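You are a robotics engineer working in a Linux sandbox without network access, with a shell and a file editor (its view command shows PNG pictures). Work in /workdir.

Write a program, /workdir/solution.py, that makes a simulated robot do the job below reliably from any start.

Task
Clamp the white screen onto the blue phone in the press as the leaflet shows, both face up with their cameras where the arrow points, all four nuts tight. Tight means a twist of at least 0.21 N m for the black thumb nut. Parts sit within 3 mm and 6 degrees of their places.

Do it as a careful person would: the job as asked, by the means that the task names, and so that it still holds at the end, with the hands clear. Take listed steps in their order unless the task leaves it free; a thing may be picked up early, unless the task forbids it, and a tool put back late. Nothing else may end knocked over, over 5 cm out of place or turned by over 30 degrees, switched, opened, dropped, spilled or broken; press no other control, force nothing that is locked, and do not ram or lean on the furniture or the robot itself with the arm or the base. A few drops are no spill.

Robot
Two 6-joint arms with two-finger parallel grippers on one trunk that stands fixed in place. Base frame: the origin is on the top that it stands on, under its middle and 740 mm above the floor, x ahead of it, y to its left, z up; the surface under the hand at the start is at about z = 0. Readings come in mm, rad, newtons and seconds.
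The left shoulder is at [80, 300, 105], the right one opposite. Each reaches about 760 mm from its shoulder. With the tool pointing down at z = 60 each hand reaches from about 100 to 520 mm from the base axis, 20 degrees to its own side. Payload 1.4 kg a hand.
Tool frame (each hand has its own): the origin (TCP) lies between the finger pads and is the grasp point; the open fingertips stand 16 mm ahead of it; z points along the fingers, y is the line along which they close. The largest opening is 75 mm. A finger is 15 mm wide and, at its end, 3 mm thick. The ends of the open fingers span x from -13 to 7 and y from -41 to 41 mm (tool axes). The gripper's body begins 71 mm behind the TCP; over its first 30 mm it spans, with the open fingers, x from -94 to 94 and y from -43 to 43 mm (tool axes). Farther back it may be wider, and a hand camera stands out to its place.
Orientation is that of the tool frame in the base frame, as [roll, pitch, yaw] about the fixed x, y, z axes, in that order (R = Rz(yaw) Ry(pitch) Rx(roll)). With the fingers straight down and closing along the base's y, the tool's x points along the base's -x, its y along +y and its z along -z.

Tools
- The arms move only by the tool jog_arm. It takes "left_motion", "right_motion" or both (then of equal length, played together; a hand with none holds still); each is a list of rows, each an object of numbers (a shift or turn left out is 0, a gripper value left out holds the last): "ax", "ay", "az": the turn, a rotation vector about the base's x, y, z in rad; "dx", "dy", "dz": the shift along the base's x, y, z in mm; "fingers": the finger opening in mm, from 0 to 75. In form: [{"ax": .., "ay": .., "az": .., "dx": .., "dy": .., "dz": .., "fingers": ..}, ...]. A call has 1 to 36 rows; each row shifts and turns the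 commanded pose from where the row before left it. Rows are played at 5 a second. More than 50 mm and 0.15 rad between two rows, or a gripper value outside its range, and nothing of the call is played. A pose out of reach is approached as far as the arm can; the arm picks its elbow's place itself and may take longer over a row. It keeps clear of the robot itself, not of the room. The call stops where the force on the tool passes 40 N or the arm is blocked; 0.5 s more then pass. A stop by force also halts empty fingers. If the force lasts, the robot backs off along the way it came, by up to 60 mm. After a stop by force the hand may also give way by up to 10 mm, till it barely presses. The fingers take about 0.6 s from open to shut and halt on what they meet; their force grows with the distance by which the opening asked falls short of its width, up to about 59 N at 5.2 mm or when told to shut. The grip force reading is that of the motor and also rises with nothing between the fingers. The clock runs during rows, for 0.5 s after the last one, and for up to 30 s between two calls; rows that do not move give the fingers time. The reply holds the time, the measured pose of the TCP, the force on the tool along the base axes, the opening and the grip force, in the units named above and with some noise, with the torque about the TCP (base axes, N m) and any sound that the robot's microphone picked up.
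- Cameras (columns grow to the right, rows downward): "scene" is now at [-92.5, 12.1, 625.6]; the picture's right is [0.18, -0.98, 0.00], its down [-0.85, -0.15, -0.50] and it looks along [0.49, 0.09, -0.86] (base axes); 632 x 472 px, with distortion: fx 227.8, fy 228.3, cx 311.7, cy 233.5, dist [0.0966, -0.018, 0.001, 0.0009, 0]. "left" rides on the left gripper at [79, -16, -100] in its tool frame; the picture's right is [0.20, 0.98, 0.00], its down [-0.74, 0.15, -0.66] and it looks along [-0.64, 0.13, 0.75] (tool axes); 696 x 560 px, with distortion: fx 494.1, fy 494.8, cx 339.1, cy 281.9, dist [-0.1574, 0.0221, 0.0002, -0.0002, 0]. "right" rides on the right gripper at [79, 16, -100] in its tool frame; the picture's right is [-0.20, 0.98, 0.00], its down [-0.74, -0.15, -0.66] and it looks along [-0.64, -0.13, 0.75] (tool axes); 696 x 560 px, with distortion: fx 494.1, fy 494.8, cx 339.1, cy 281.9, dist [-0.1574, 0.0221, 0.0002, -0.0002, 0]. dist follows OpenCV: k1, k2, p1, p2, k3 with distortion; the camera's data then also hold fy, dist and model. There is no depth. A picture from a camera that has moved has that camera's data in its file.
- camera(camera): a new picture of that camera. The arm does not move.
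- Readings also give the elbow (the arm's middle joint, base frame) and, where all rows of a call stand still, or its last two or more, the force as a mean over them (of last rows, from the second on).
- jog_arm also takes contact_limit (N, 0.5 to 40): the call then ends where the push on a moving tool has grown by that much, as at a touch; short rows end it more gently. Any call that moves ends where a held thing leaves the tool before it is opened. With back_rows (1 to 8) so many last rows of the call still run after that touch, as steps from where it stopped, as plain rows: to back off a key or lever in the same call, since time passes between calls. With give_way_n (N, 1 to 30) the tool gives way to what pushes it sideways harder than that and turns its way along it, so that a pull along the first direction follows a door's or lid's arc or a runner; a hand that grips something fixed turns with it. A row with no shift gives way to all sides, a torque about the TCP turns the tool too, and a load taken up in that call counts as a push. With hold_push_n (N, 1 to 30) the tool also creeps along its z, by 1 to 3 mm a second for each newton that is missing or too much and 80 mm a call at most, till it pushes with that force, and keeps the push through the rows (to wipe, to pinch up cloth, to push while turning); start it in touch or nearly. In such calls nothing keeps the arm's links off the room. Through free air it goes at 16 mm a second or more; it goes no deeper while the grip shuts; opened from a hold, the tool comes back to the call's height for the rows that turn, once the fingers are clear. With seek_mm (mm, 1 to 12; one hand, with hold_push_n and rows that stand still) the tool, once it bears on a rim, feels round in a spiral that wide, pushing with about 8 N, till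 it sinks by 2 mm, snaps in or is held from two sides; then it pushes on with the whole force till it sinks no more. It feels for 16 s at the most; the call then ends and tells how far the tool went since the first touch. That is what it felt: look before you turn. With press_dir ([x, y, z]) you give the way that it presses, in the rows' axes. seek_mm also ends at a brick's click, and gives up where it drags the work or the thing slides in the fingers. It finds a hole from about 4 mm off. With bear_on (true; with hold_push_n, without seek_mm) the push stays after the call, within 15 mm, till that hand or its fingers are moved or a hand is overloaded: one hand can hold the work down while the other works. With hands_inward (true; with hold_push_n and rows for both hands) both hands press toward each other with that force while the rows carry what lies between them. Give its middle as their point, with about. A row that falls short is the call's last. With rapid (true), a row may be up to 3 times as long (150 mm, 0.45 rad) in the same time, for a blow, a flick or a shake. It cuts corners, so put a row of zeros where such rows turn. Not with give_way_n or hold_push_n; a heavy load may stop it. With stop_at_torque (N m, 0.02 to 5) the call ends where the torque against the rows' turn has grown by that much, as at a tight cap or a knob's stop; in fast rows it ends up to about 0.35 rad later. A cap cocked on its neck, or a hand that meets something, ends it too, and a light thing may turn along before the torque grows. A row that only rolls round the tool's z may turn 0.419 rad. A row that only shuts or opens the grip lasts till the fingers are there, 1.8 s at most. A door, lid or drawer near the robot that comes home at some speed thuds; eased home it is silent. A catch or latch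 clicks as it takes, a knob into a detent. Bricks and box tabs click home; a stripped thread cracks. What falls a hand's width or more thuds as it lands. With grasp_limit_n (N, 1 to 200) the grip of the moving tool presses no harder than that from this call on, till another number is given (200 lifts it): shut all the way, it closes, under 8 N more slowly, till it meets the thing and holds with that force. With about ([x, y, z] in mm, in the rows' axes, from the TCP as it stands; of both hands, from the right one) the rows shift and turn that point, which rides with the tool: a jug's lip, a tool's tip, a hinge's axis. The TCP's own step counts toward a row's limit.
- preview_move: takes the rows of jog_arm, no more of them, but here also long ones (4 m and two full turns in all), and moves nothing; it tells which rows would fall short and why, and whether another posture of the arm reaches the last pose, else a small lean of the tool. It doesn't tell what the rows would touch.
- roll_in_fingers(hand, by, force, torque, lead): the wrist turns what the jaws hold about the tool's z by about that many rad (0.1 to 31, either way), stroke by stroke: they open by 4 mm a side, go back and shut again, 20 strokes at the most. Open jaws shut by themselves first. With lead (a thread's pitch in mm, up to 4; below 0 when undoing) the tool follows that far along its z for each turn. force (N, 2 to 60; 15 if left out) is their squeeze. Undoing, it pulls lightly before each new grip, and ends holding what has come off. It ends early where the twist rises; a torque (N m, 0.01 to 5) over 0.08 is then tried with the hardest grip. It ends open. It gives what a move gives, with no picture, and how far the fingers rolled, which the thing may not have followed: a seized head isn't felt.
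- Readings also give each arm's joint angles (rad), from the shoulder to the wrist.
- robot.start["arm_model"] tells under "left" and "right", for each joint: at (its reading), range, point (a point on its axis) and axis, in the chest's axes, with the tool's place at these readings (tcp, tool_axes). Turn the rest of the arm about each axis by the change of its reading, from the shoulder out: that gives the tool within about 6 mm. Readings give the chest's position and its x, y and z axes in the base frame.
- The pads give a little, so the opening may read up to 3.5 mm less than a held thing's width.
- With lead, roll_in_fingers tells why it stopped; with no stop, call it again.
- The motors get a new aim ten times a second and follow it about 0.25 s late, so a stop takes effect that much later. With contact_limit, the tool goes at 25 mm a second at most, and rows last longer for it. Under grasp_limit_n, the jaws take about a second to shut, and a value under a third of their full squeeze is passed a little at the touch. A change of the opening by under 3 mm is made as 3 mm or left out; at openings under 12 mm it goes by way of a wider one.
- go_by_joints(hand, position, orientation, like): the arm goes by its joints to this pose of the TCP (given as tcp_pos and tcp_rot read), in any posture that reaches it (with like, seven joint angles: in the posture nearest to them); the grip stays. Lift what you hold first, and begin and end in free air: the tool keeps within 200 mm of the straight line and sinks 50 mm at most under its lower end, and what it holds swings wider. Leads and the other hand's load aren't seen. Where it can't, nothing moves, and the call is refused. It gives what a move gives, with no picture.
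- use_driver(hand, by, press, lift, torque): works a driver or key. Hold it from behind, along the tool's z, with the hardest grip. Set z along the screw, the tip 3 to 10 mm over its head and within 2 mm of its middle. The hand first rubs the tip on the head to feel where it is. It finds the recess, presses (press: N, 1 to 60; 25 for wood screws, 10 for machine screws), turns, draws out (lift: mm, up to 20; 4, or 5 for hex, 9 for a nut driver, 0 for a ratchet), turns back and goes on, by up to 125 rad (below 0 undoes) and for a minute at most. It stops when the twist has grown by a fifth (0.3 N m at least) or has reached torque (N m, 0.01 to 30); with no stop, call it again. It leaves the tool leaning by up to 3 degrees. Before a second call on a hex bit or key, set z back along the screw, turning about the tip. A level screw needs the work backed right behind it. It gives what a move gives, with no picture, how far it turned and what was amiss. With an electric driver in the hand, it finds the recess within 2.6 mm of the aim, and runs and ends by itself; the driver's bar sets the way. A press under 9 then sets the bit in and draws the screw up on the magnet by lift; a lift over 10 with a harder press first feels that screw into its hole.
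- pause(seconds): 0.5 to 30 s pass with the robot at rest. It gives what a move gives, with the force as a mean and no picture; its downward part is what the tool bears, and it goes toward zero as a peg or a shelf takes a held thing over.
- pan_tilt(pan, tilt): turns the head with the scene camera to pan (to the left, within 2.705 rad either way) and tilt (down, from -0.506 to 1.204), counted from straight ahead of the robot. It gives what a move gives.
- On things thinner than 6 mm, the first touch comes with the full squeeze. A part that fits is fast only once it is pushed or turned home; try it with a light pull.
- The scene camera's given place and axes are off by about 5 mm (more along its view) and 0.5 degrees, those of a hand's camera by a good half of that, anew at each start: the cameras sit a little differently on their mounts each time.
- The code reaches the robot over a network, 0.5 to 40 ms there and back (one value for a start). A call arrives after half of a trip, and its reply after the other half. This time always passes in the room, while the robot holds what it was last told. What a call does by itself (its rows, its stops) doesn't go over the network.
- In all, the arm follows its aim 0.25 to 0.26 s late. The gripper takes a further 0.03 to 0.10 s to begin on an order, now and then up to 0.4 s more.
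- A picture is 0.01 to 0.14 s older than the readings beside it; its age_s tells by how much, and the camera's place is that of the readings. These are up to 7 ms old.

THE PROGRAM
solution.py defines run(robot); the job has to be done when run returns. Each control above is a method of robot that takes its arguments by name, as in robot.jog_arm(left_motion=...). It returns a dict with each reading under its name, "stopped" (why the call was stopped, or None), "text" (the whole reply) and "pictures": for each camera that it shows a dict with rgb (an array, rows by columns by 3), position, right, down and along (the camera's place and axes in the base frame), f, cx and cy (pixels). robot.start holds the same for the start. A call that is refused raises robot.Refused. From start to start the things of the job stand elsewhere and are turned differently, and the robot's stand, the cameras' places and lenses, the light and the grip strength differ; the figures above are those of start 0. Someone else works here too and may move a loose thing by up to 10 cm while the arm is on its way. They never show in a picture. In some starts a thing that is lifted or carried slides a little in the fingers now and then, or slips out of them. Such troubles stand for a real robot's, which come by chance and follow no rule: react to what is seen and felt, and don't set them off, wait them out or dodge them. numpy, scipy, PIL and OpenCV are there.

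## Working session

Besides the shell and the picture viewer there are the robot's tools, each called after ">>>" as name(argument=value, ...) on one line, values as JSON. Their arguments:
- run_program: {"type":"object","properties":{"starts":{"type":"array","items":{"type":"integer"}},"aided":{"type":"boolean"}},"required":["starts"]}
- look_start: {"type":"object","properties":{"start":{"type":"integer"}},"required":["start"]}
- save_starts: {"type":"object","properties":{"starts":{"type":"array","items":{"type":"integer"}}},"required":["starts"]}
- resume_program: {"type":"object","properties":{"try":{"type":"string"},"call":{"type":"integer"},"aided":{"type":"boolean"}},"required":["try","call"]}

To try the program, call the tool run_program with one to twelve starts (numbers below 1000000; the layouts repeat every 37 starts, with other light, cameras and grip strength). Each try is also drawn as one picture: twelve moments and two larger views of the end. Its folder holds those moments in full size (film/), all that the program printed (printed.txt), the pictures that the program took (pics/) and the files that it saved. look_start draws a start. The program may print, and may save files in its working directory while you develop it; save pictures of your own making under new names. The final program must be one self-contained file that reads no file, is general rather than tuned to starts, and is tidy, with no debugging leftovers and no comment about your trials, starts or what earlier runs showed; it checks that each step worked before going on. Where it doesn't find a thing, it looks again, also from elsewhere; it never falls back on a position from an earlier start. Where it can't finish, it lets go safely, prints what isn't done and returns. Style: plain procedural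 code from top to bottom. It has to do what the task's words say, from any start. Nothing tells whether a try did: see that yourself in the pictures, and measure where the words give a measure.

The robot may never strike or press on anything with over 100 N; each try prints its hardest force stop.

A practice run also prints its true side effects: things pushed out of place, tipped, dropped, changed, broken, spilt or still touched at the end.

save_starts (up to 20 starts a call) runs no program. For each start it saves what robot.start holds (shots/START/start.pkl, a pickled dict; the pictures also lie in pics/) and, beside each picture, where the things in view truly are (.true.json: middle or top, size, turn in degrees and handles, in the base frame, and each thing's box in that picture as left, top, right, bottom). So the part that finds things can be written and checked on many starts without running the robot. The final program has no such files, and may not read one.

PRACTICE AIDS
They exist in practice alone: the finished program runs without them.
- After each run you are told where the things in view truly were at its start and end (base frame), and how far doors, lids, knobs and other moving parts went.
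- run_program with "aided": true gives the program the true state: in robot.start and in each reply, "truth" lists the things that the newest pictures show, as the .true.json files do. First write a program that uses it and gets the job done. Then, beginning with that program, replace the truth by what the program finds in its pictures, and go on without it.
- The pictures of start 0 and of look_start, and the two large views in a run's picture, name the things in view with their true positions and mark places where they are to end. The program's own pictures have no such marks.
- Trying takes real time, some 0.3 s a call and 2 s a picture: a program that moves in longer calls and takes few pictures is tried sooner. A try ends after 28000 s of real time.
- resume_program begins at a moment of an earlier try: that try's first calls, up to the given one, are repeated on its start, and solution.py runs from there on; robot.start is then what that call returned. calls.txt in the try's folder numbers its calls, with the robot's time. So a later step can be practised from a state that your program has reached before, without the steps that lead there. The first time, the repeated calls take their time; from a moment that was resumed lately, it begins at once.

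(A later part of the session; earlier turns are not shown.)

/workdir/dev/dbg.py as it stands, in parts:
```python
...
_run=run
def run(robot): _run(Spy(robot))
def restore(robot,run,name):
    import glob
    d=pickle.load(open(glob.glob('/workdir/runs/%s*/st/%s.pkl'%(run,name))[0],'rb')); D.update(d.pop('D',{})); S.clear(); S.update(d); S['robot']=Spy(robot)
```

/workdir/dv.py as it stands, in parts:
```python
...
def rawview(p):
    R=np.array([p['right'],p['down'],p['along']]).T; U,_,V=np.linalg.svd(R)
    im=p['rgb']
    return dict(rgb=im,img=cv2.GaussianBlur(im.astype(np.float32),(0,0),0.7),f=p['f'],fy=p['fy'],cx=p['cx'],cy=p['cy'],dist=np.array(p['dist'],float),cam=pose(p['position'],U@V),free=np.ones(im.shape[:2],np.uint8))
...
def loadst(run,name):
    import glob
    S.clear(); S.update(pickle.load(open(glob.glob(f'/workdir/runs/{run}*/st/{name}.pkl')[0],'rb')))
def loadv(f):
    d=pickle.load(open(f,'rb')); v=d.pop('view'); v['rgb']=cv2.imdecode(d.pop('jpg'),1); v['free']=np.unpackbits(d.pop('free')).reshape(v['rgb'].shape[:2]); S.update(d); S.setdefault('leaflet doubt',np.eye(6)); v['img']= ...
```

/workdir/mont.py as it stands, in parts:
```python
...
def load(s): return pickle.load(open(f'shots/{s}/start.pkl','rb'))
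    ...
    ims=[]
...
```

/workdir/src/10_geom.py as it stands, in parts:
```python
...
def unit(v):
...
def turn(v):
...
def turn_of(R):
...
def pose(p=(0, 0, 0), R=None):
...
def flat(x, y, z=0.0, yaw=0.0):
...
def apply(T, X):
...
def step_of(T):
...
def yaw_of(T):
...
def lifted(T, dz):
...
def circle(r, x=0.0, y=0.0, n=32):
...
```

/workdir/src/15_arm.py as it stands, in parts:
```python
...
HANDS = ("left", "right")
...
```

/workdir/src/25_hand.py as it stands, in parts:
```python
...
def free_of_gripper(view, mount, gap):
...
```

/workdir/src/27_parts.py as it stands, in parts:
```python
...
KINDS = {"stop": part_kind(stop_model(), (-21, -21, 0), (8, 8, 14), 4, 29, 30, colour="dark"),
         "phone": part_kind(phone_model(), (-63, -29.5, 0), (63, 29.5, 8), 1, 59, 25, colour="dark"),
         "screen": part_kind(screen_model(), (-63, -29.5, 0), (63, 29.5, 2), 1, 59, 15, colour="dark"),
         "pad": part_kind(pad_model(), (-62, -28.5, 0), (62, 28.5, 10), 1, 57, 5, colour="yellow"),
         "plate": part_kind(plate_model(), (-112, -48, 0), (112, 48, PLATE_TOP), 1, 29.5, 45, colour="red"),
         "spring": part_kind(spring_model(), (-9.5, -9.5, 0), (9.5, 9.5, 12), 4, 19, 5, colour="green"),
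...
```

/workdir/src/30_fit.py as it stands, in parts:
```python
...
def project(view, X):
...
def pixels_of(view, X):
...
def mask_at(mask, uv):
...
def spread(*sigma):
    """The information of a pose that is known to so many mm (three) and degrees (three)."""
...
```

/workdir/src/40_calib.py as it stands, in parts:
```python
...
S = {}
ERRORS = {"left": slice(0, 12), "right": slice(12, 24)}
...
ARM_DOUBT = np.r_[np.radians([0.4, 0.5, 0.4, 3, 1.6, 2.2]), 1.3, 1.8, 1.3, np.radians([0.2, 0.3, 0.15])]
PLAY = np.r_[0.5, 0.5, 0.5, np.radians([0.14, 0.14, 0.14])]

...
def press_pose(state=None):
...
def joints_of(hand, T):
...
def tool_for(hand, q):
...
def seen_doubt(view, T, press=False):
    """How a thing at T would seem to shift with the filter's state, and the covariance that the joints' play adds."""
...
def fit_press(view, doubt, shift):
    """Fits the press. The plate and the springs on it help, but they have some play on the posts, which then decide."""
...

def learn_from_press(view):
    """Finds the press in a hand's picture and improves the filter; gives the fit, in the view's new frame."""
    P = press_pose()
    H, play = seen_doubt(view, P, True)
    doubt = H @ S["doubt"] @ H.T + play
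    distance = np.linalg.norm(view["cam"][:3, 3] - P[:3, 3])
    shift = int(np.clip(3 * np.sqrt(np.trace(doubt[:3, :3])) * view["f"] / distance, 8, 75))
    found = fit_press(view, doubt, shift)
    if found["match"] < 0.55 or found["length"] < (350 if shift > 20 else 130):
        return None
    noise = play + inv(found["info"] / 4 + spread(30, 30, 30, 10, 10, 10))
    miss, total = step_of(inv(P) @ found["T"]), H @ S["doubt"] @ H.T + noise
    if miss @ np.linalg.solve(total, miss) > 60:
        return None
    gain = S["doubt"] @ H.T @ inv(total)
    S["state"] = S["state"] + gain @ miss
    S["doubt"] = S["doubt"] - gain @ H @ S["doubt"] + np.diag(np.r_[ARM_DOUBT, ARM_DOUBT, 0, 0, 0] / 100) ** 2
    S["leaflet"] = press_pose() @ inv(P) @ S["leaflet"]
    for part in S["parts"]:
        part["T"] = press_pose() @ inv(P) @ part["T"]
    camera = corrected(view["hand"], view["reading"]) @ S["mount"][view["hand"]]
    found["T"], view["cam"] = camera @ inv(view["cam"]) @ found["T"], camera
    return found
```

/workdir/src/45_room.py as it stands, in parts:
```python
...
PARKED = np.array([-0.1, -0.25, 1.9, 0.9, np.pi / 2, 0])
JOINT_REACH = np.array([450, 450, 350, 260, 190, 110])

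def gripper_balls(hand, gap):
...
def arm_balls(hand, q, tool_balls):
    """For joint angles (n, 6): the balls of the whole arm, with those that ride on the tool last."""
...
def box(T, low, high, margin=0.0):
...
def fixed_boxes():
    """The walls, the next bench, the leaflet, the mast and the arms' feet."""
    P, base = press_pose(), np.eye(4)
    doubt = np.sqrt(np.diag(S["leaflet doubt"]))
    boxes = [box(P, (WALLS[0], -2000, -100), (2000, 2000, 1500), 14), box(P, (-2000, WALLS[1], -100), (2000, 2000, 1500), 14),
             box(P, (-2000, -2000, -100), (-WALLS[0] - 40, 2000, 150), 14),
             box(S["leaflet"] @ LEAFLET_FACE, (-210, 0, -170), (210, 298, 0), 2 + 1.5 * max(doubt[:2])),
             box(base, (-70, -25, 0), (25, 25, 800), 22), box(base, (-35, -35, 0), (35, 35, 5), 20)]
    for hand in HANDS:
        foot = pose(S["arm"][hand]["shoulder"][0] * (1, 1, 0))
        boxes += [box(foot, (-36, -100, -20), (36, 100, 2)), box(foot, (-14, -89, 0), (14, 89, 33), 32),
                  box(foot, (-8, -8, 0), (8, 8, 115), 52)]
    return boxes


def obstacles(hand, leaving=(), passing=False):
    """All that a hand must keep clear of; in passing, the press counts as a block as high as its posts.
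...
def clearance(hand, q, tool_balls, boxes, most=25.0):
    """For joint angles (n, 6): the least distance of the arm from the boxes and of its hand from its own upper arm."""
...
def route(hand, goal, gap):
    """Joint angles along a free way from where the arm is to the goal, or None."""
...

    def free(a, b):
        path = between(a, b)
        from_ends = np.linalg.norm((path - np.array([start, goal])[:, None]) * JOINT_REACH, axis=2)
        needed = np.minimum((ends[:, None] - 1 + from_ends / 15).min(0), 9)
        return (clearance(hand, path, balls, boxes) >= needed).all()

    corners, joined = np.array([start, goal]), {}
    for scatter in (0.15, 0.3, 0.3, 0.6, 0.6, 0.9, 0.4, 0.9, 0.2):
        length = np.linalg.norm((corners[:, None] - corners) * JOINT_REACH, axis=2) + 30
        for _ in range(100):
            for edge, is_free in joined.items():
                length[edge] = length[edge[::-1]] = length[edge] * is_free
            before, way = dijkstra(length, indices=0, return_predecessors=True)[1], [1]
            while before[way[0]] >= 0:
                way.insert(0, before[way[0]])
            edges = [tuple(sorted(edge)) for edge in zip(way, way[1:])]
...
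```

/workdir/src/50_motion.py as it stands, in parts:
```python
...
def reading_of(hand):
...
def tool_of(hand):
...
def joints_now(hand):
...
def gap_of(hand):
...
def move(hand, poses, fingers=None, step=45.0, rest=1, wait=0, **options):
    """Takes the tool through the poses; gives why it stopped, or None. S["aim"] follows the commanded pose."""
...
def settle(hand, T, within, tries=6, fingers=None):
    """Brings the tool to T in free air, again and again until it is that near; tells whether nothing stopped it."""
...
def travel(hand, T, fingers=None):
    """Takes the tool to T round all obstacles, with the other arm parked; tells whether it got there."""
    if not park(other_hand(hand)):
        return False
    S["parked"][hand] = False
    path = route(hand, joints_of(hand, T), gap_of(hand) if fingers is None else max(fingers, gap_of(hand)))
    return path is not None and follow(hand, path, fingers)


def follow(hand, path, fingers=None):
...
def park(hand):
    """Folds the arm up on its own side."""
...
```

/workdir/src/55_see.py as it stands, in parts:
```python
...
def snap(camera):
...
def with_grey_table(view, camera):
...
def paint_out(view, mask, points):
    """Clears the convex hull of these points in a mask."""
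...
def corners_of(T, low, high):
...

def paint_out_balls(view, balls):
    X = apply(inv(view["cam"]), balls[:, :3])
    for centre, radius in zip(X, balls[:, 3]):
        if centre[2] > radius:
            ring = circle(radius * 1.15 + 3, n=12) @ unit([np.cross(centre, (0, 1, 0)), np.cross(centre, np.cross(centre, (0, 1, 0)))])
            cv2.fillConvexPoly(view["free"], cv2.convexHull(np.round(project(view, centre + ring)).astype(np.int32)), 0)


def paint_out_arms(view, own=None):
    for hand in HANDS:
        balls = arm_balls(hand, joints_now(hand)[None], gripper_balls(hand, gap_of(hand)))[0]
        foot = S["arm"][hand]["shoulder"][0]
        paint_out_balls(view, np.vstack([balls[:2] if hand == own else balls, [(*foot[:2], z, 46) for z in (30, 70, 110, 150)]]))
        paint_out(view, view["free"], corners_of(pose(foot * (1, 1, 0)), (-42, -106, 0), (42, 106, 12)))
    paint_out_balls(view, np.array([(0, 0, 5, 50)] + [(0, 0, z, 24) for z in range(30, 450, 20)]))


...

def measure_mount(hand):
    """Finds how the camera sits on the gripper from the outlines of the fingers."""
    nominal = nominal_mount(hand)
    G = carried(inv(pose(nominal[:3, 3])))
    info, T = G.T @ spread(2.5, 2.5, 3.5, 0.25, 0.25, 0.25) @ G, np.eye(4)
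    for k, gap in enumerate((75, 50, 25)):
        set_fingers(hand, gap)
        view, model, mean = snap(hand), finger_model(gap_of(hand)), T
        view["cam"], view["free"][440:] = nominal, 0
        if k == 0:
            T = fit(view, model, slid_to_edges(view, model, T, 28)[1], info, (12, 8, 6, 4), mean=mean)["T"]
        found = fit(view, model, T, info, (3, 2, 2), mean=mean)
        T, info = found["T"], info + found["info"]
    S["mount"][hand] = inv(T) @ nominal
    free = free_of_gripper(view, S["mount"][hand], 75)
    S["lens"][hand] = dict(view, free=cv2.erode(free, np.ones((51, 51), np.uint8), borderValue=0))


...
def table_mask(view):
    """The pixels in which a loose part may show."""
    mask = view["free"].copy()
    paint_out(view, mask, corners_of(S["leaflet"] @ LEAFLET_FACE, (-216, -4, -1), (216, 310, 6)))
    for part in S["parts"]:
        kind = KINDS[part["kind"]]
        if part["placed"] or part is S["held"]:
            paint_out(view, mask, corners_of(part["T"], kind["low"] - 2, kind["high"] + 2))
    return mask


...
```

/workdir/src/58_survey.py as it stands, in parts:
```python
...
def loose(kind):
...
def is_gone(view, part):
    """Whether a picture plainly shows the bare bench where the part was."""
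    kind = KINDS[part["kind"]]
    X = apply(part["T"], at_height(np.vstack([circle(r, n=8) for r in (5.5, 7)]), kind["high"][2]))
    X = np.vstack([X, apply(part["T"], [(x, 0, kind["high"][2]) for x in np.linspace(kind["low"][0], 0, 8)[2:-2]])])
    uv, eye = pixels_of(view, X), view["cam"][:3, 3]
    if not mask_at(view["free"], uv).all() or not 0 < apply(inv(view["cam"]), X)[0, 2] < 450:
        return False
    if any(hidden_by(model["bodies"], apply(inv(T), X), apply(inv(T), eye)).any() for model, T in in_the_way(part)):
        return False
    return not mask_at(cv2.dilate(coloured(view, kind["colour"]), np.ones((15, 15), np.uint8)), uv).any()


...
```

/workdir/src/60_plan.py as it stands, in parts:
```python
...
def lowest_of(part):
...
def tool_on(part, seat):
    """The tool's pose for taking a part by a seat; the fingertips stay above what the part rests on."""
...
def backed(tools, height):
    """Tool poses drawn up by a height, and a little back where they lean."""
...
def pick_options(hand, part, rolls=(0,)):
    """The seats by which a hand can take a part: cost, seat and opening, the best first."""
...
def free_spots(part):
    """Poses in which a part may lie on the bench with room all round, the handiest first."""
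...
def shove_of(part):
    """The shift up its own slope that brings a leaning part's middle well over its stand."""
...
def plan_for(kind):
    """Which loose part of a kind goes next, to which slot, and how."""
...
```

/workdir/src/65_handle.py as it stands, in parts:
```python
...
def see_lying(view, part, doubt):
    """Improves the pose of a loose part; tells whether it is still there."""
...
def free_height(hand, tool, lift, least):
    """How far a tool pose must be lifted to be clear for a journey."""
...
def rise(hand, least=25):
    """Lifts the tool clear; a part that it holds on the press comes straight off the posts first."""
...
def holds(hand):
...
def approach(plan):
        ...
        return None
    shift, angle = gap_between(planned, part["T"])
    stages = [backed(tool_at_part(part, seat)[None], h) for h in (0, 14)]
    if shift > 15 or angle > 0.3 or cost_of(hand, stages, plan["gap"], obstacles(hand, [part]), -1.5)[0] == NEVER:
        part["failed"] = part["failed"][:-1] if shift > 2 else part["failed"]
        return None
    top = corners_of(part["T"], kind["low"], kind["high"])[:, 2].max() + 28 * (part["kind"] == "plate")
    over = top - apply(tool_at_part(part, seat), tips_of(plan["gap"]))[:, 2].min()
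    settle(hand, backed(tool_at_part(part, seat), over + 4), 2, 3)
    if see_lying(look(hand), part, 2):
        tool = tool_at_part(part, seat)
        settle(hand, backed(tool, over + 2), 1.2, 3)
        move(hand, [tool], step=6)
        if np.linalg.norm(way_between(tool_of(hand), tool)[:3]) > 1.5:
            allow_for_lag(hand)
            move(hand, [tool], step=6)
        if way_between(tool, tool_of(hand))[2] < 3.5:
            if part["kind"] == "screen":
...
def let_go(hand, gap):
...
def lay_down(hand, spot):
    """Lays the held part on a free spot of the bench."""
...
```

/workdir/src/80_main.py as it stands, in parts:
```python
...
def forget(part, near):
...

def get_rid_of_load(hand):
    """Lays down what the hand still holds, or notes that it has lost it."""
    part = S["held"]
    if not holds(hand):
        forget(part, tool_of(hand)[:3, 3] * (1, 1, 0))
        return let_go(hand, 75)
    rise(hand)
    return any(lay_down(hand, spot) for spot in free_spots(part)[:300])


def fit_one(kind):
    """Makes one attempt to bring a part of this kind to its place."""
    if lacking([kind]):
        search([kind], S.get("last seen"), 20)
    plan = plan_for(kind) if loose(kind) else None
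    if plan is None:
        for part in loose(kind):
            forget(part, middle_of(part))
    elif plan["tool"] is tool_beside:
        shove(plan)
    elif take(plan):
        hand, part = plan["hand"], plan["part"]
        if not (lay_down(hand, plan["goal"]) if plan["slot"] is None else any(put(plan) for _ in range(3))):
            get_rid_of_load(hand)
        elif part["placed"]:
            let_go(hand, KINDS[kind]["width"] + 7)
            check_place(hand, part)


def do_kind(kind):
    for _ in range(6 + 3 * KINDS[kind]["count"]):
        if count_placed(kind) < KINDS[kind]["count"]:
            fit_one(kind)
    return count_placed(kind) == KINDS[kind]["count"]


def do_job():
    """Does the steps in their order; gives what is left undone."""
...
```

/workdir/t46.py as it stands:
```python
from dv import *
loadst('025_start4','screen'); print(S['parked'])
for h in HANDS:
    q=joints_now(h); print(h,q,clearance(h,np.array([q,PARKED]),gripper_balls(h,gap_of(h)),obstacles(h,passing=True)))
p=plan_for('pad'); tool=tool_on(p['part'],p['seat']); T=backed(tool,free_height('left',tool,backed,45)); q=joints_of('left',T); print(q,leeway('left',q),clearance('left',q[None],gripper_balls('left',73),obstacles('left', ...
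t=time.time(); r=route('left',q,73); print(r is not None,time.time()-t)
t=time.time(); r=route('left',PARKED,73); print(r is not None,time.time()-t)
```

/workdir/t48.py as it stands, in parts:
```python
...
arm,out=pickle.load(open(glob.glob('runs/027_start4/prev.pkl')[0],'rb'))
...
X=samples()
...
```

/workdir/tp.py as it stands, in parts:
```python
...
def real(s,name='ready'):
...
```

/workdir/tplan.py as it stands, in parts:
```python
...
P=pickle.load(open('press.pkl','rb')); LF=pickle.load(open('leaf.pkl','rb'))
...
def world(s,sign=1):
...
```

```bash
cd /workdir && cat > t55.py <<'EOF'
from t48 import *
from scipy.optimize import least_squares
print(arm['left']['limits'].T)
Ys=[];bs=[]
for h in HANDS:
    q,b=X[h][:,:6],X[h][:,6]>0
    fb=fixed_boxes()[6:]; g=clearance(h,q,gripper_balls(h,75),fb,60)>12
    B=arm_balls(h,q[g],gripper_balls(h,75)); n=np.linalg.norm(B[:,2:,:2],axis=-1).min(1)<170
    Ys.append(B[n][:,2:]*(1,1 if h=='left' else -1,1,1)); bs.append(b[g][n])
Y=np.vstack(Ys); b=np.concatenate(bs); print(Y.shape,b.sum())
def dist(p):
    d=np.abs(Y[...,:2]-p[:2])-p[2:4]; return np.linalg.norm(np.maximum(d,0),axis=-1)+np.minimum(d.max(-1),0)-Y[...,3]-p[4]
def res(p):
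    d=dist(p).min(1); return np.where(b,d,np.minimum(d,0))
for p in ([0,0,5,5,15],[-30,0,20,10,15],[-80,0,10,10,20]):
    s=least_squares(res,np.array(p,float),loss='soft_l1',f_scale=2,bounds=([-150,-20,0,0,0],[50,20,100,100,80]))
    D=dist(s.x); d=D.min(1); print(round(s.cost),s.x,np.percentile(d[b],[0,5,25,50,75,90,95,100]),np.percentile(d[~b],[0,0.2,1,3]))
i=D.argmin(1); P=Y[np.arange(len(Y)),i]
print(np.c_[P[b],d[b]][::6].round())
EOF
python t55.py; ls runs/025_start4/film | head -20
```

```text
[[-2.58 -1.54  0.03 -1.54  0.03 -2.06]
 [ 3.02  2.06  3.05  1.54  3.11  2.06]]
(3563, 77, 4) 360
12602 [-30.67  -4.17   0.     0.     0.  ] [-38.67 -23.44 -10.2    0.76  15.46  33.7   44.85  71.08] [-36.28 -24.31 -15.56  -2.59]
13041 [-60.91  -6.48  26.46   0.     0.  ] [-41.08 -26.3  -10.54   2.33  17.56  36.5   47.54  75.47] [-31.85 -22.91 -12.61   0.94]
13041 [-60.97  -6.48  26.52   0.     0.  ] [-41.08 -26.3  -10.54   2.34  17.56  36.49  47.54  75.47] [-31.86 -22.91 -12.61   0.94]
[[-66.  10. 345.  38. -21.]
 [-43.  32. 267.  24.  14.]
 [-28.  17. 195.  17.   7.]
 [-38.  11. 213.  17.   1.]
 [-25.  29. 289.  38.  -1.]
 [-44.  23. 298.  38.  -9.]
 [-11.  33. 137.  24.  21.]
 [-31.  41. 200.  38.   9.]
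 [-16.  14. 207.  17.  10.]
 [-29.  -9. 195.  17. -12.]
 [ -7.  -2. 236.  20.   8.]
 [  9.  -8. 161.  24.  19.]
 [-13.  -4. 215.  17.   4.]
 [ 47.  12. 326.  42.  42.]
 [ 12. -14. 278.  38.   9.]
 [  2.   8. 249.  24.  15.]
 [-21. -16. 139.   3.  14.]
 [-32.  22. 366.  42. -14.]
 [-54.   5. 311.  24. -13.]
 [-36. -12. 270.  20. -15.]
 [-44.  13. 317.  38. -19.]
 [ 29. -19. 119.  17.  47.]
 [-27. -24. 435.  42. -23.]
 [ -9. -16. 238.  20.   7.]
 [-39. -17. 354.  42. -32.]
 [-12.   0. 228.  20.   3.]
 [ -3.  22. 169.  24.  18.]
 [-66.  54. 224.  38.  22.]
 [-10.   5. 392.  42. -15.]
 [ 11.  12. 315.  42.   7.]
 [ 27.  -5. 168.  17.  44.]
 [ -6.  26. 190.  17.  26.]
 [-31. -10. 221.  15. -10.]
 [-47.  -2. 396.  38. -33.]
 [-14.   1. 322.  38. -16.]
 [-38.  11. 328.  38. -20.]
 [-22. -20. 298.  38. -20.]
 [-50.  -4. 256.  24. -22.]
 [-22. -10. 384.  42. -29.]
 [ -5. -12. 317.  38.  -8.]
 [-50. -31. 255.  17.   7.]
 [ 26.  13. 121.  17.  46.]
 [-54. -34. 266.  24.   3.]
 [ 19.   2. 172.  17.  37.]
 [ 19. -25. 163.  20.  36.]
 [ -9.   3. 245.  20.   7.]
 [-25. -20. 328.  42. -26.]
 [ -7. -17. 310.  38.  -9.]
 [ 41.  14. 101.  17.  61.]
 [-27. -11. 187.  17.  -9.]
 [-67. -15. 368.  42. -33.]
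 [-20.  -9. 211.  17.  -3.]
 [  7.  24. 149.  17.  34.]
 [ 15. -14. 184.  17.  33.]
 [ 27.  -3. 160.  20.  41.]
 [ -3. -20. 183.  17.  17.]
 [-27. -15. 251.  20.  -9.]
 [-49.  -2. 340.  42. -38.]
 [-13.  18. 210.  17.  15.]
 [-36. -14. 237.  15.  -7.]]
00_0s.png
01_19s.png
02_50s.png
03_71s.png
04_92s.png
05_114s.png
06_150s.png
07_187s.png
08_221s.png
09_259s.png
10_321s.png
11_365s.png
```

View /workdir/runs/025_start4/film/08_221s.png

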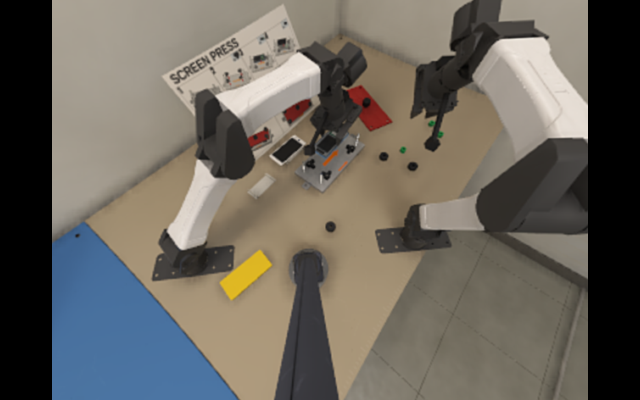

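```bash
cd /workdir && python - <<'EOF'
s=open('t55.py').read()
s=s[:s.index('def dist')]+'''
def dist(p):
    c=np.stack([p[0]+p[1]*Y[...,2],0*Y[...,2]],-1); return np.linalg.norm(Y[...,:2]-c,axis=-1)-Y[...,3]-p[2]
def res(p):
    d=dist(p).min(1); return np.where(b,d,np.minimum(d,0))
s=least_squares(res,np.array([0,-0.15,20]),loss='soft_l1',f_scale=2)
D=dist(s.x); d=D.min(1); print(round(s.cost),s.x,np.percentile(d[b],[0,5,25,50,75,90,95,100]),np.percentile(d[~b],[0,0.2,1,3]))
i=D.argmin(1); P=Y[np.arange(len(Y)),i]
for k in np.unique(i[b]): print(k,(i[b]==k).sum(),P[b][i[b]==k][0,3],np.percentile(d[b][i[b]==k],[0,50,100]).round(),end=' | ')
'''
open('t55.py','w').write(s)
EOF
python t55.py; grep -n "0, 0, z, 24\|(0, 0, 5, 50)" src/*.py | cut -c1-80; python - <<'EOF'
from dv import *
import mont
ims=[]
for s in (4,14,20):
    st=mont.load(s); v=rawview(st['pictures']['scene']); im=v['rgb'][:,:,::-1].copy()
    for k,col in ((0,(0,0,255)),(-0.17,(0,255,0))):
        for z in range(0,520,40):
            for y in (-15,15): cv2.circle(im,tuple(np.round(pixels_of(v,np.array([k*z,y,z]))).astype(int).tolist()),2,col,-1)
    ims.append(im[200:,170:460]); print(v['cam'][:3,3])
cv2.imwrite('v/s.png',cv2.resize(np.hstack(ims),None,fx=1.5,fy=1.5))
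EOF
```

```text
[[-2.58 -1.54  0.03 -1.54  0.03 -2.06]
 [ 3.02  2.06  3.05  1.54  3.11  2.06]]
(3563, 77, 4) 360
4503 [69.1  -0.46  1.52] [-21.39 -13.5   -5.37   0.46   6.9   13.84  19.03  31.77] [-7.48 -3.88  1.39  5.86]
5 3 42.0 [-6. 22. 32.] | 7 30 38.0 [-16.   5.  23.] | 8 1 38.0 [-11. -11. -11.] | 13 4 33.0 [-15.  -5.  19.] | 16 1 8.5 [4. 4. 4.] | 17 6 8.75 [ 5. 15. 24.] | 19 57 24.0 [-21.  -3.  15.] | 20 18 20.0 [-11.  10.  19.] | 21 2 15.0 [-11.   5.  21.] | 22 1 15.0 [-5. -5. -5.] | 25 1 15.0 [-4. -4. -4.] | 28 1 15.0 [-6. -6. -6.] | 29 2 15.0 [-11.  -9.  -7.] | 30 3 15.0 [-14.   6.  24.] | 31 4 15.0 [-3.  0. 12.] | 32 3 15.0 [-11.  -8.  -7.] | 33 3 1.984 [ 3.  7. 18.] | 35 2 1.984 [ 1.  8. 14.] | 36 2 2.728 [-3.  4. 10.] | 37 1 2.728 [-3. -3. -3.] | 38 2 2.728 [2. 2. 2.] | 39 4 3.7199999999999998 [-3. 12. 21.] | 41 2 3.7199999999999998 [-5. -3. -2.] | 42 2 4.96 [2. 4. 6.] | 44 1 4.96 [28. 28. 28.] | 45 2 8.37 [-8. -4.  0.] | 48 4 13.02 [-10.   2.  26.] | 49 1 13.02 [-5. -5. -5.] | 50 2 13.02 [-2.  3.  8.] | 51 5 17.36 [-10.  -5.   3.] | 52 5 17.36 [-16.   0.  18.] | 53 8 17.36 [-13.  -9.  -2.] | 54 34 17.36 [-13.  -3.  14.] | 55 5 1.984 [-1.  4.  7.] | 57 2 1.984 [-1.  1.  2.] | 58 3 2.728 [ 3.  6. 20.] | 60 2 2.728 [3. 4. 5.] | 61 2 3.7199999999999998 [1. 4. 7.] | 62 1 3.7199999999999998 [7. 7. 7.] | 63 2 3.7199999999999998 [1. 3. 5.] | 64 2 4.96 [12. 13. 14.] | 66 1 4.96 [5. 5. 5.] | 67 3 8.37 [-5.  7.  8.] | 68 1 8.37 [-2. -2. -2.] | 70 5 13.02 [ 4. 13. 28.] | 71 2 13.02 [4. 5. 6.] | 72 8 13.02 [-13.  -6.  14.] | 73 27 17.36 [-14.   5.  23.] | 74 9 17.36 [-11.  -8.  16.] | 75 9 17.36 [-13.  -6.  20.] | 76 59 17.36 [-17.   2.  18.] | src/55_see.py:51:    paint_out_balls(view, np.array([(0, 0, 5, 50)] + [(0, 0, z,
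[-95.5  -6.7 622.1]
[-96.6 -14.3 622.1]
[-92.6 -13.8 625.9]
```

View /workdir/v/s.png

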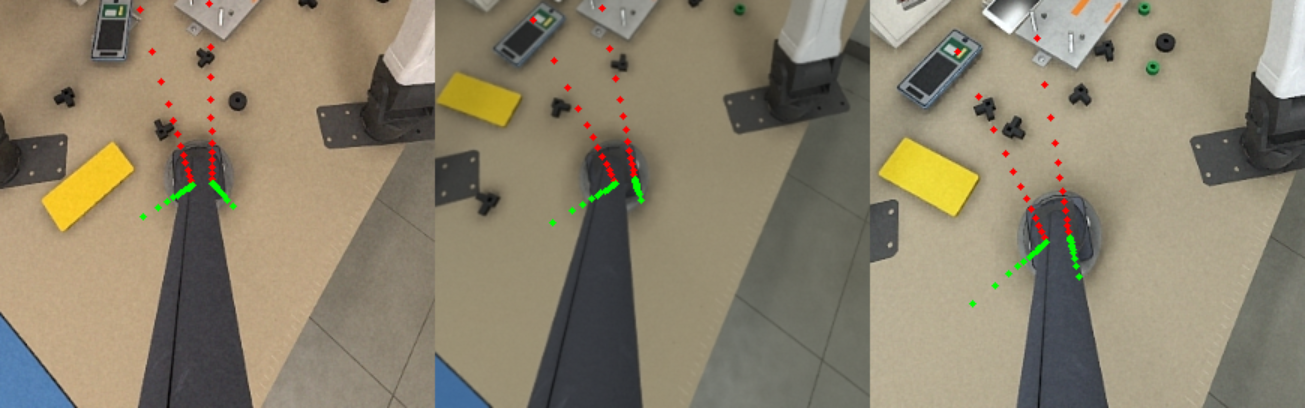

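```bash
cd /workdir && cat > t56.py <<'EOF'
from dv import *
c=[]
for f in glob.glob('runs/025*/st/p[0-9]*.pkl'):
    d=pickle.load(open(f,'rb'))
    if 'view' not in d: continue
    v=d['view']; X=np.array([(0,0,0),(-20,0,60),(-40,0,120),(-60,0,180),(-80,0,240.)]); L=apply(inv(v['cam']),X); uv=pixels_of(v,X)
    ok=((L[:,2]>60)&(uv[:,0]>0)&(uv[:,0]<696)&(uv[:,1]>0)&(uv[:,1]<560)&(L[:,2]>np.hypot(L[:,0],L[:,1]))).sum()
    if ok>=2: c.append((ok,f,v['cam'][:3,3].round()))
c.sort(key=lambda x:-x[0]); print(len(c),c[:8])
ims=[]
for _,f,_ in c[:3]:
    v=loadv(f); im=(255*(v['rgb'][:,:,::-1]/255.)**0.7).astype(np.uint8).copy()
    for z in range(0,300,20):
        for x in range(-120,41,20):
            X=np.array([x,0,z],float)
            if apply(inv(v['cam']),X)[2]>40: cv2.circle(im,tuple(np.round(pixels_of(v,X)).astype(int).tolist()),3 if z%100==0 else 2,(0,0,255) if x==0 else (0,255,255) if x==-100 else (0,255,0),-1)
    ims.append(im[::-1,::-1])
cv2.imwrite('v/s.png',cv2.resize(np.hstack(ims),None,fx=.8,fy=.8))
EOF
python t56.py
```

```text
62 [(np.int64(5), 'runs/025_start20/st/p62.pkl', array([185., 282., 137.])), (np.int64(4), 'runs/025_start14/st/p26.pkl', array([267., -41., 219.])), (np.int64(4), 'runs/025_start19/st/p17.pkl', array([ 149., -235.,  216.])), (np.int64(4), 'runs/025_start33/st/p21.pkl', array([217., 152., 215.])), (np.int64(4), 'runs/025_start4/st/p38.pkl', array([208., 123., 100.])), (np.int64(4), 'runs/025_start20/st/p63.pkl', array([176., 268.,  84.])), (np.int64(4), 'runs/025_start20/st/p60.pkl', array([190., 287., 150.])), (np.int64(3), 'runs/025_start14/st/p79.pkl', array([227., 310.,  96.]))]
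```

View /workdir/v/s.png

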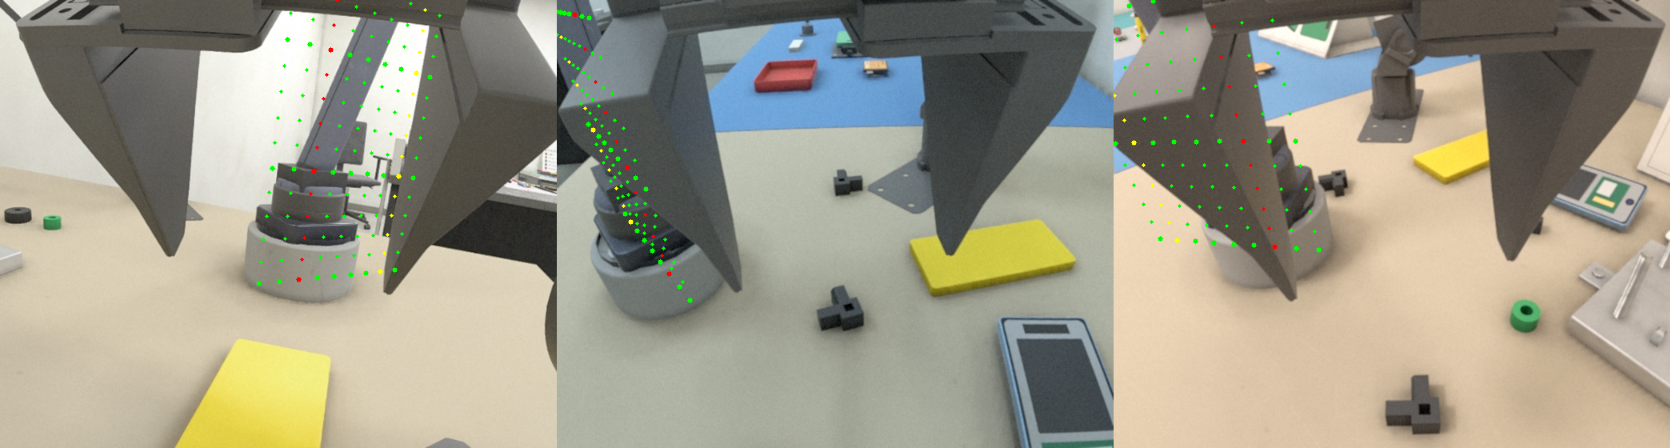

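```bash
cd /workdir && python - <<'EOF'
s=open('src/45_room.py').read()
s=s.replace("""             box(base, (-70, -25, 0), (25, 25, 800), 22), box(base, (-35, -35, 0), (35, 35, 5), 20)]
""","""             box(MAST, (-12, -12, 0), (12, 12, 700), 20), box(base, (-12, -12, 0), (12, 12, 75), 38),
             box(base, (-25, -25, 0), (25, 25, 22), 30)]
""")
s=s.replace("JOINT_REACH =","MAST = pose((0, 0, 105), turn([0, -0.37, 0]))\nJOINT_REACH =")
open('src/45_room.py','w').write(s)
s=open('src/55_see.py').read()
s=s.replace("""np.array([(0, 0, 5, 50)] + [(0, 0, z, 24) for z in range(30, 450, 20)]))""","""np.array([(0, 0, 20, 48), (0, 0, 50, 42), (0, 0, 85, 34)]
                                   + [(*apply(MAST, (0, 0, z)), 21) for z in range(15, 350, 20)]))""")
open('src/55_see.py','w').write(s)
EOF
python t48.py 2>&1 | grep -v tcp;  python t46.py;  timeout 500 python t38.py
```

```text
left 6865 372 blocked clr pct [-35.8  -25.98 -17.37  -7.79   2.39   7.17  18.19] free [-29.74 -19.98  -7.08   3.26  29.21]
 blocked with c>0 41 free with c<0 559
right 2282 135 blocked clr pct [-40.8  -27.99 -19.61  -9.06   3.87   8.96  17.4 ] free [-27.03 -20.66  -8.77   0.31  24.83]
 blocked with c>0 17 free with c<0 213
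{'left': False, 'right': True}
left [0.96 0.7  1.01 1.06 1.61 0.18] [8.39 6.56]
right [-0.11 -0.25  1.9   0.91  1.57  0.  ] [25. 25.]
[ 1.5   0.09  2.07  1.62  1.21 -2.72] -0.5817229673994211 [10.42]
True 0.6073098182678223
True 0.2744174003601074
4 77 0 time mean 0.11 max 0.49 stretch 1.01 1.28
0 73 0 time mean 0.08 max 1.01 stretch 0.99 1.28
5 77 0 time mean 0.11 max 1.68 stretch 1.00 1.25
  fail left [ 0.68  0.74  1.01  1.28  1.54 -0.1 ] [2.21 0.16 2.03 1.45 1.73 0.1 ] [25.    4.12]
  fail left [ 0.6   0.92  0.82  0.84  1.3  -0.36] [2.21 0.16 2.03 1.45 1.73 0.1 ] [25.    4.12]
  fail left [2.21 0.16 2.03 1.45 1.73 0.1 ] [ 0.73  0.26  1.75  1.15  1.55 -0.11] [ 4.12 25.  ]
  fail left [2.21 0.16 2.03 1.45 1.73 0.1 ] [ 0.6   0.92  0.82  0.84  1.3  -0.36] [ 4.12 25.  ]
  fail left [2.21 0.16 2.03 1.45 1.73 0.1 ] [ 1.15  0.65  1.28  0.59  1.56 -0.15] [ 4.12 17.69]
14 69 5 time mean 0.57 max 6.55 stretch 1.03 1.48
20 82 0 time mean 0.11 max 0.60 stretch 1.03 1.55
  fail right [ 0.18  0.9   0.87  0.84  1.01 -0.7 ] [ 0.82  0.98  0.72  0.85  1.05 -0.59] [17.43 25.  ]
  fail right [ 0.82  0.98  0.72  0.85  1.05 -0.59] [ 0.18  0.9   0.87  0.84  1.01 -0.7 ] [25.   17.43]
33 76 2 time mean 0.18 max 4.17 stretch 1.00 1.48
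15 79 0 time mean 0.08 max 0.92 stretch 1.00 1.71
```

```bash
cd /workdir && cat > t57.py <<'EOF'
from tp import *
def why(h,q,gap=50):
    B=obstacles(h,passing=True); tb=gripper_balls(h,gap); c=np.array([clearance(h,q[None],tb,[b],40)[0] for b in B]); k=np.argmin(c)
    return 'c %.0f box %d at %s own %.0f'%(c[k],k,inv(B[k][0])[:3,3].round(),clearance(h,q[None],tb,[],60)[0])
loadst('025_start4','screen'); p=plan_for('pad'); print(p['hand'],p['cost'],p['seat'],p['slot'],p['gap'])
for h in HANDS: print(h,[(round(c,1),s[[0,2,3]].round(2).tolist(),g) for c,s,g in pick_options(h,p['part'])[:4]])
real(14); q=np.array([2.21,0.16,2.03,1.45,1.73,0.1]); print(tool_for('left',q)[:3,3],why('left',q))
for a in np.arange(2.2,1.0,-0.15): q[0]=a; print(round(a,2),why('left',q))
print([(p['kind'],p['T'][:2,3].round().tolist()) for p in S['parts'] if p['T'][0,3]<60])
real(33); a,b=np.array([0.18,0.9,0.87,0.84,1.01,-0.7]),np.array([0.82,0.98,0.72,0.85,1.05,-0.59])
print(tool_for('right',np.array([a,b]))[:,:3,3])
for q in np.linspace(a,b,6): print(why('right',q))
print(clearance('right',PARKED[None],gripper_balls('right',50),obstacles('right',passing=True)))
EOF
python t57.py
```

```text
right 7.854662356553959 [-26.    0.    0.    0.7   0. ] 0 73
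left []
right [(np.float64(6.1), [-26.0, 0.0, 0.7], np.int64(73)), (np.float64(6.6), [-26.0, 0.0, 0.62], np.int64(67)), (np.float64(7.4), [-26.0, 0.0, 0.77], np.int64(67)), (np.float64(7.8), [-26.0, 0.0, 0.52], np.int64(67))]
[ -6.42 173.28  77.65] c 4 box 4 at [-127.    0.  431.] own 11
2.2 c 1 box 4 at [-127.    0.  431.] own 11
2.05 c -35 box 4 at [-127.    0.  431.] own 11
1.9 c -57 box 4 at [-127.    0.  431.] own 11
1.75 c -45 box 4 at [-127.    0.  431.] own 11
1.6 c -2 box 5 at [ 0.  0. 38.] own 11
1.45 c 11 box 0 at [ 1283. -1025.   700.] own 11
1.3 c 11 box 0 at [ 1283. -1025.   700.] own 11
1.15 c 11 box 0 at [ 1283. -1025.   700.] own 11
1.0 c 11 box 0 at [ 1283. -1025.   700.] own 11
[('stop', [14.0, 178.0])]
[[ 619.96 -139.64   70.9 ]
 [ 430.79  167.78   70.44]]
c 17 box 3 at [661. 139.  94.] own 60
c -27 box 3 at [661. 139.  94.] own 60
c -58 box 3 at [661. 139.  94.] own 60
c -21 box 3 at [661. 139.  94.] own 60
c 23 box 3 at [661. 139.  94.] own 60
c 29 box 23 at [325. 123.  34.] own 60
[25.]
```

```bash
cd /workdir && python - <<'EOF'
s=open('src/50_motion.py').read()
s=s.replace('''    S["parked"][hand] = False
    path = route(hand, joints_of(hand, T), gap_of(hand) if fingers is None else max(fingers, gap_of(hand)))
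    return path is not None and follow(hand, path, fingers)
''','''    gap = max(fingers or 0, gap_of(hand))
    was_parked, S["parked"][hand] = S["parked"][hand], False
    path = route(hand, joints_of(hand, T), gap)
    if path is None and not was_parked and park(hand):
        return travel(hand, T, fingers)
    S["parked"][hand] = was_parked and path is None
    return path is not None and follow(hand, path, fingers)
''')
open('src/50_motion.py','w').write(s)
s=open('src/45_room.py').read()
s=s.replace("(0.15, 0.3, 0.3, 0.6, 0.6, 0.9, 0.4, 0.9, 0.2)","(0.15, 0.3, 0.3, 0.6, 0.6, 0.9, 0.4)")
open('src/45_room.py','w').write(s)
EOF
cat > tq.py <<'EOF'
from tplan import *
def sim(s,sign=1):
    world(s,sign); out=[]; S['leaflet doubt']=inv(spread(2,2,2,.5,.5,.5)); S['dice']=np.random.default_rng(0)
    for p in S['parts']: p['failed']=[]
    for k in KINDS:
        o=[]
        for n in range(9):
            if not loose(k): break
            p=plan_for(k)
            if p is None: o.append('FAIL%s'%[q['T'][:2,3].round().tolist() for q in loose(k)]); [q.update(placed=True,slot=9) for q in loose(k)]; break
            if p['tool'] is tool_beside:
                o.append('%ss%.0f'%(p['hand'][0],p['cost'])); T=shove_of(p['part'])@p['part']['T']; p['part']['T']=flat(*T[:2,3],9.7,yaw_of(T)); continue
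            h=p['hand']; tool=tool_on(p['part'],p['seat']); S['parked'][h]=False
            r=route(h,joints_of(h,backed(tool,free_height(h,tool,backed,45))),p['gap']); S['parked'][h]=True
            if r is None: o.append('NOROUTE'); p['part']['failed'].append((h,tool)); continue
            if p['cost']>4 or p['slot'] is None: o.append('%s%s%.0f'%(p['hand'][0],'~' if p['slot'] is None else '',p['cost'])+('/%.1f'%p['seat'][3] if abs(p['seat'][3])>0.3 else ''))
            p['part'].update(T=p['goal'],placed=p['slot'] is not None,slot=p['slot'])
        if o: out.append(k[:3]+':'+','.join(o))
    return ' '.join(out)
if __name__=='__main__':
    for s in map(int,sys.argv[1:]):
        t=time.time(); print(s,sim(s,1 if s%2 else -1),'%.0fs'%(time.time()-t),flush=True)
EOF
export OMP_NUM_THREADS=1 OPENBLAS_NUM_THREADS=1; (timeout 560 python tq.py $(seq 0 2 36) > v/a.txt 2>&1 &  timeout 560 python tq.py $(seq 1 2 35) > v/b.txt 2>&1; wait); sort -n v/a.txt v/b.txt
```

```text
0 sto:l~5 7s
1  5s
2 pho:l4 pad:l4 4s
3 scr:ls3 5s
4 sto:r4/-0.4,r5/0.6 pad:r7/0.6 5s
5 sto:l~8 6s
6  6s
7 scr:ls12 5s
8 sto:l4,r5 4s
9 scr:FAIL[[419.0, -46.0]] 5s
10  4s
11  5s
12 pho:ls2 scr:l4/0.7 4s
13 scr:rs7 4s
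14 sto:r~12/0.6 pla:r6/0.8 5s
15 sto:l5/-0.4 scr:rs11 5s
16 sto:r5 4s
17  4s
18  5s
19 scr:ls11 nut:r5/0.8 5s
20 sto:r7/0.4 pad:l~5 spr:r5/0.8 8s
21  4s
22  5s
23  4s
24  3s
25 sto:r~7/0.5 scr:ls10 spr:FAIL[[399.0, -171.0]] 7s
26 scr:rs2 4s
27 scr:ls8 5s
28  4s
29  4s
30  4s
31 pad:l5 5s
32 spr:r5,FAIL[[398.0, -110.0]] 8s
33 spr:r6/0.8 4s
34 scr:ls11,FAIL[[395.0, 211.0]] spr:r4/0.7 6s
35 spr:r4 nut:r5 5s
36  4s
```

```bash
cd /workdir && python - <<'EOF'
s=open('src/40_calib.py').read()
old=s[s.index('def learn_from_press'):s.index('    gain = S["doubt"] @ H.T')]
new='''def learn_from_press(view):
    """Finds the press in a hand's picture and improves the filter; gives the fit, in the view's new frame.

    In a new posture the arm may be farther off than the filter allows for; then only a clear match counts.
    """
    P, surprise = press_pose(), np.zeros(27)
    surprise[ERRORS[view["hand"]]] = ARM_SURPRISE
    H, play = seen_doubt(view, P, True)
    scale = view["f"] / np.linalg.norm(view["cam"][:3, 3] - P[:3, 3])
    for before, least in ((S["doubt"], 0.55), (S["doubt"] + np.diag(surprise ** 2), 0.74)):
        doubt = H @ before @ H.T + play
        shift = int(np.clip(3 * np.sqrt(np.trace(doubt[:3, :3])) * scale, 8, 75))
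        found = fit_press(view, doubt, shift)
        if found["match"] > least and found["length"] > (350 if shift > 20 else 130):
            noise = play + inv(found["info"] / 4 + spread(30, 30, 30, 10, 10, 10))
            miss, total = step_of(inv(P) @ found["T"]), H @ before @ H.T + noise
            if miss @ np.linalg.solve(total, miss) < 60:
                break
    else:
        return None
'''
s=s.replace(old,new)
s=s.replace('''    gain = S["doubt"] @ H.T @ inv(total)
    S["state"] = S["state"] + gain @ miss
    S["doubt"] = S["doubt"] - gain @ H @ S["doubt"] + np''','''    gain = before @ H.T @ inv(total)
    S["state"] = S["state"] + gain @ miss
    S["doubt"] = before - gain @ H @ before + np''')
s=s.replace("PLAY = np.r_","ARM_SURPRISE = np.r_[np.radians([0.3, 0.45, 0.45, 0.8, 0.6, 0.6]), np.zeros(6)]\nPLAY = np.r_")
open('src/40_calib.py','w').write(s)
EOF
cat > t58.py <<'EOF'
from dv import *
import re
for run in sys.argv[1:]:
    log=open(f'runs/{run}/log.txt').read(); out=[]; t=time.time()
    ns=re.findall(r'p(\d+)\] press \w+ none',log)
    for n in ns:
        v=loadv(f'runs/{run}/st/p{n}.pkl'); c=v['cam'].copy(); P=press_pose(); r=learn_from_press(v)
        if r: out.append('p%s %.2f/%d d%.1f'%(n,r['match'],r['length'],np.linalg.norm((inv(inv(c)@P)@inv(v['cam'])@r['T'])[:3,3])))
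    print(run,len(ns),'%.1fs'%((time.time()-t)/len(ns)),out)
EOF
python t58.py 025_start4 025_start14 025_start19 025_start20 025_start33 025_start11
```

```text
025_start4 11 0.4s ['p51 0.75/505 d8.1', 'p53 0.89/1063 d8.8', 'p54 0.88/1237 d6.8', 'p55 0.91/1101 d7.2', 'p56 0.91/1151 d7.4', 'p58 0.90/1240 d6.6']
025_start14 21 0.1s []
025_start19 13 0.1s []
025_start20 13 0.1s []
025_start33 16 0.0s []
025_start11 16 0.0s []
```

```bash
cd /workdir && python - <<'EOF'
s=open('src/55_see.py').read()
old=s[s.index('def paint_out_balls'):s.index('def measure_mount')]
new='''def paint_out_balls(view, mask, balls):
    for centre, radius in zip(apply(inv(view["cam"]), balls[:, :3]), balls[:, 3]):
        if centre[2] > radius:
            across = np.cross(centre, (0, 1, 0))
            ring = centre + circle(radius * 1.15 + 3, n=12) @ unit([across, np.cross(centre, across)])
            cv2.fillConvexPoly(mask, cv2.convexHull(np.round(project(view, ring)).astype(np.int32)), 0)


def free_of_robot(view):
    """The pixels of a hand's picture in which neither the arms nor the mast show."""
    mask = view["free"].copy()
    for hand in HANDS:
        balls = arm_balls(hand, joints_now(hand)[None], gripper_balls(hand, gap_of(hand)))[0]
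        foot = S["arm"][hand]["shoulder"][0]
        column = [(*foot[:2], z, 46) for z in (30, 70, 110, 150)]
        paint_out_balls(view, mask, np.vstack([balls[:2] if hand == view["hand"] else balls, column]))
        paint_out(view, mask, corners_of(pose(foot * (1, 1, 0)), (-42, -106, 0), (42, 106, 12)))
    beam = [(*apply(MAST, (0, 0, z)), 21) for z in range(15, 350, 20)]
    paint_out_balls(view, mask, np.array([(0, 0, 20, 48), (0, 0, 50, 42), (0, 0, 85, 34)] + beam))
    return mask


def look(hand):
    view = snap(hand)
    view.update(hand=hand, reading=reading_of(hand), cam=tool_of(hand) @ S["mount"][hand])
    view["free"] = free_of_gripper(view, S["mount"][hand], gap_of(hand))
    return with_grey_table(view, hand)


'''
s=s.replace(old,new)
s=s.replace('''    mask = view["free"].copy()
    paint_out(view, mask, corners_of(S["leaflet"]''','''    mask = free_of_robot(view)
    paint_out(view, mask, corners_of(S["leaflet"]''')
open('src/55_see.py','w').write(s)

s=open('src/58_survey.py').read()
s=s.replace('if not mask_at(view["free"], uv).all() or not','if not mask_at(free_of_robot(view), uv).all() or not')
open('src/58_survey.py','w').write(s)

s=open('src/80_main.py').read()
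old=s[s.index('def get_rid_of_load'):s.index('def fit_one')]
new='''def get_rid_of_load(hand):
    """Lays down what the hand still holds, as level as the arm can, or notes that it has lost it."""
    part = S["held"]
    if holds(hand):
        rise(hand)
        T = tool_of(hand) @ inv(S["grip"])
        slant, spots = turn_of((flat(0, 0, 0, -yaw_of(T)) @ T)[:3, :3]), free_spots(part)[:200]
        for share in (0, 0.5, 1):
            askew = pose(R=turn(share * slant))
            if any(lay_down(hand, spot @ lifted(askew, -lowest_of(dict(part, T=askew)))) for spot in spots):
                return
        move(hand, [lifted(tool_of(hand), -tool_of(hand)[2, 3])], step=4, contact_limit=10)
    forget(part, tool_of(hand)[:3, 3] * (1, 1, 0))
    let_go(hand, 75)


'''
s=s.replace(old,new)
s=s.replace('range(6 + 3 * KINDS[kind]["count"])','range(10 + 3 * KINDS[kind]["count"])')
old=s[s.index('def run(robot)'):]
new='''def run(robot):
    S.clear()
    S.update(robot=robot, reply=robot.start)
    try:
        undone = do_job()
    except robot.Refused as refusal:
        undone = f"what was left when the robot refused a move ({refusal})"
    for hand in HANDS if S["mount"] else ():
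        if S["held"] is not None and not S["parked"][hand]:
            get_rid_of_load(hand)
        park(hand)
    print("Not done: " + undone if undone else "Done: the screen is clamped on the phone and all four nuts are tight.")
'''
s=s.replace(old,new)
open('src/80_main.py','w').write(s)

s=open('src/65_handle.py').read()
s=s.replace('''    settle(hand, backed(tool_at_part(part, seat), over + 4), 2, 3)
    if see_lying(look(hand), part, 2):''','''    if settle(hand, backed(tool_at_part(part, seat), over + 4), 2, 3) and see_lying(look(hand), part, 2):''')
open('src/65_handle.py','w').write(s)
EOF
grep -n "paint_out_arms" src/*.py; ./mk.sh dev/dbg.py; cat ins.py | head -30
```

```text
2144 solution.py
import glob,re,sys
out={}
for f in sorted(glob.glob('runs/%s*/log.txt'%sys.argv[1])):
    kind=None; cur=None
    for l in open(f):
        if ' PLAN ' in l: kind=l.split()[3]
        if 'TAKE True' in l: cur=[]
        if cur is not None and ' mv ' in l:
            a=re.findall(r'\[([^\]]*)\]',l); m=[float(x) for x in a[1].split()]; F=[float(x) for x in a[2].split()]
            cur.append('%.1f,%.1f,%.0f'%((m[0]**2+m[1]**2)**.5,m[2],F[2]))
        if 'SITS' in l and cur is not None: out.setdefault(kind,[]).append('|'.join(cur)+('' if 'True' in l else ' NO')); cur=None
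for k,v in out.items():
    if len(sys.argv)<3 or k in sys.argv[2:]: print(k,'  '.join(v[-26:]))
```

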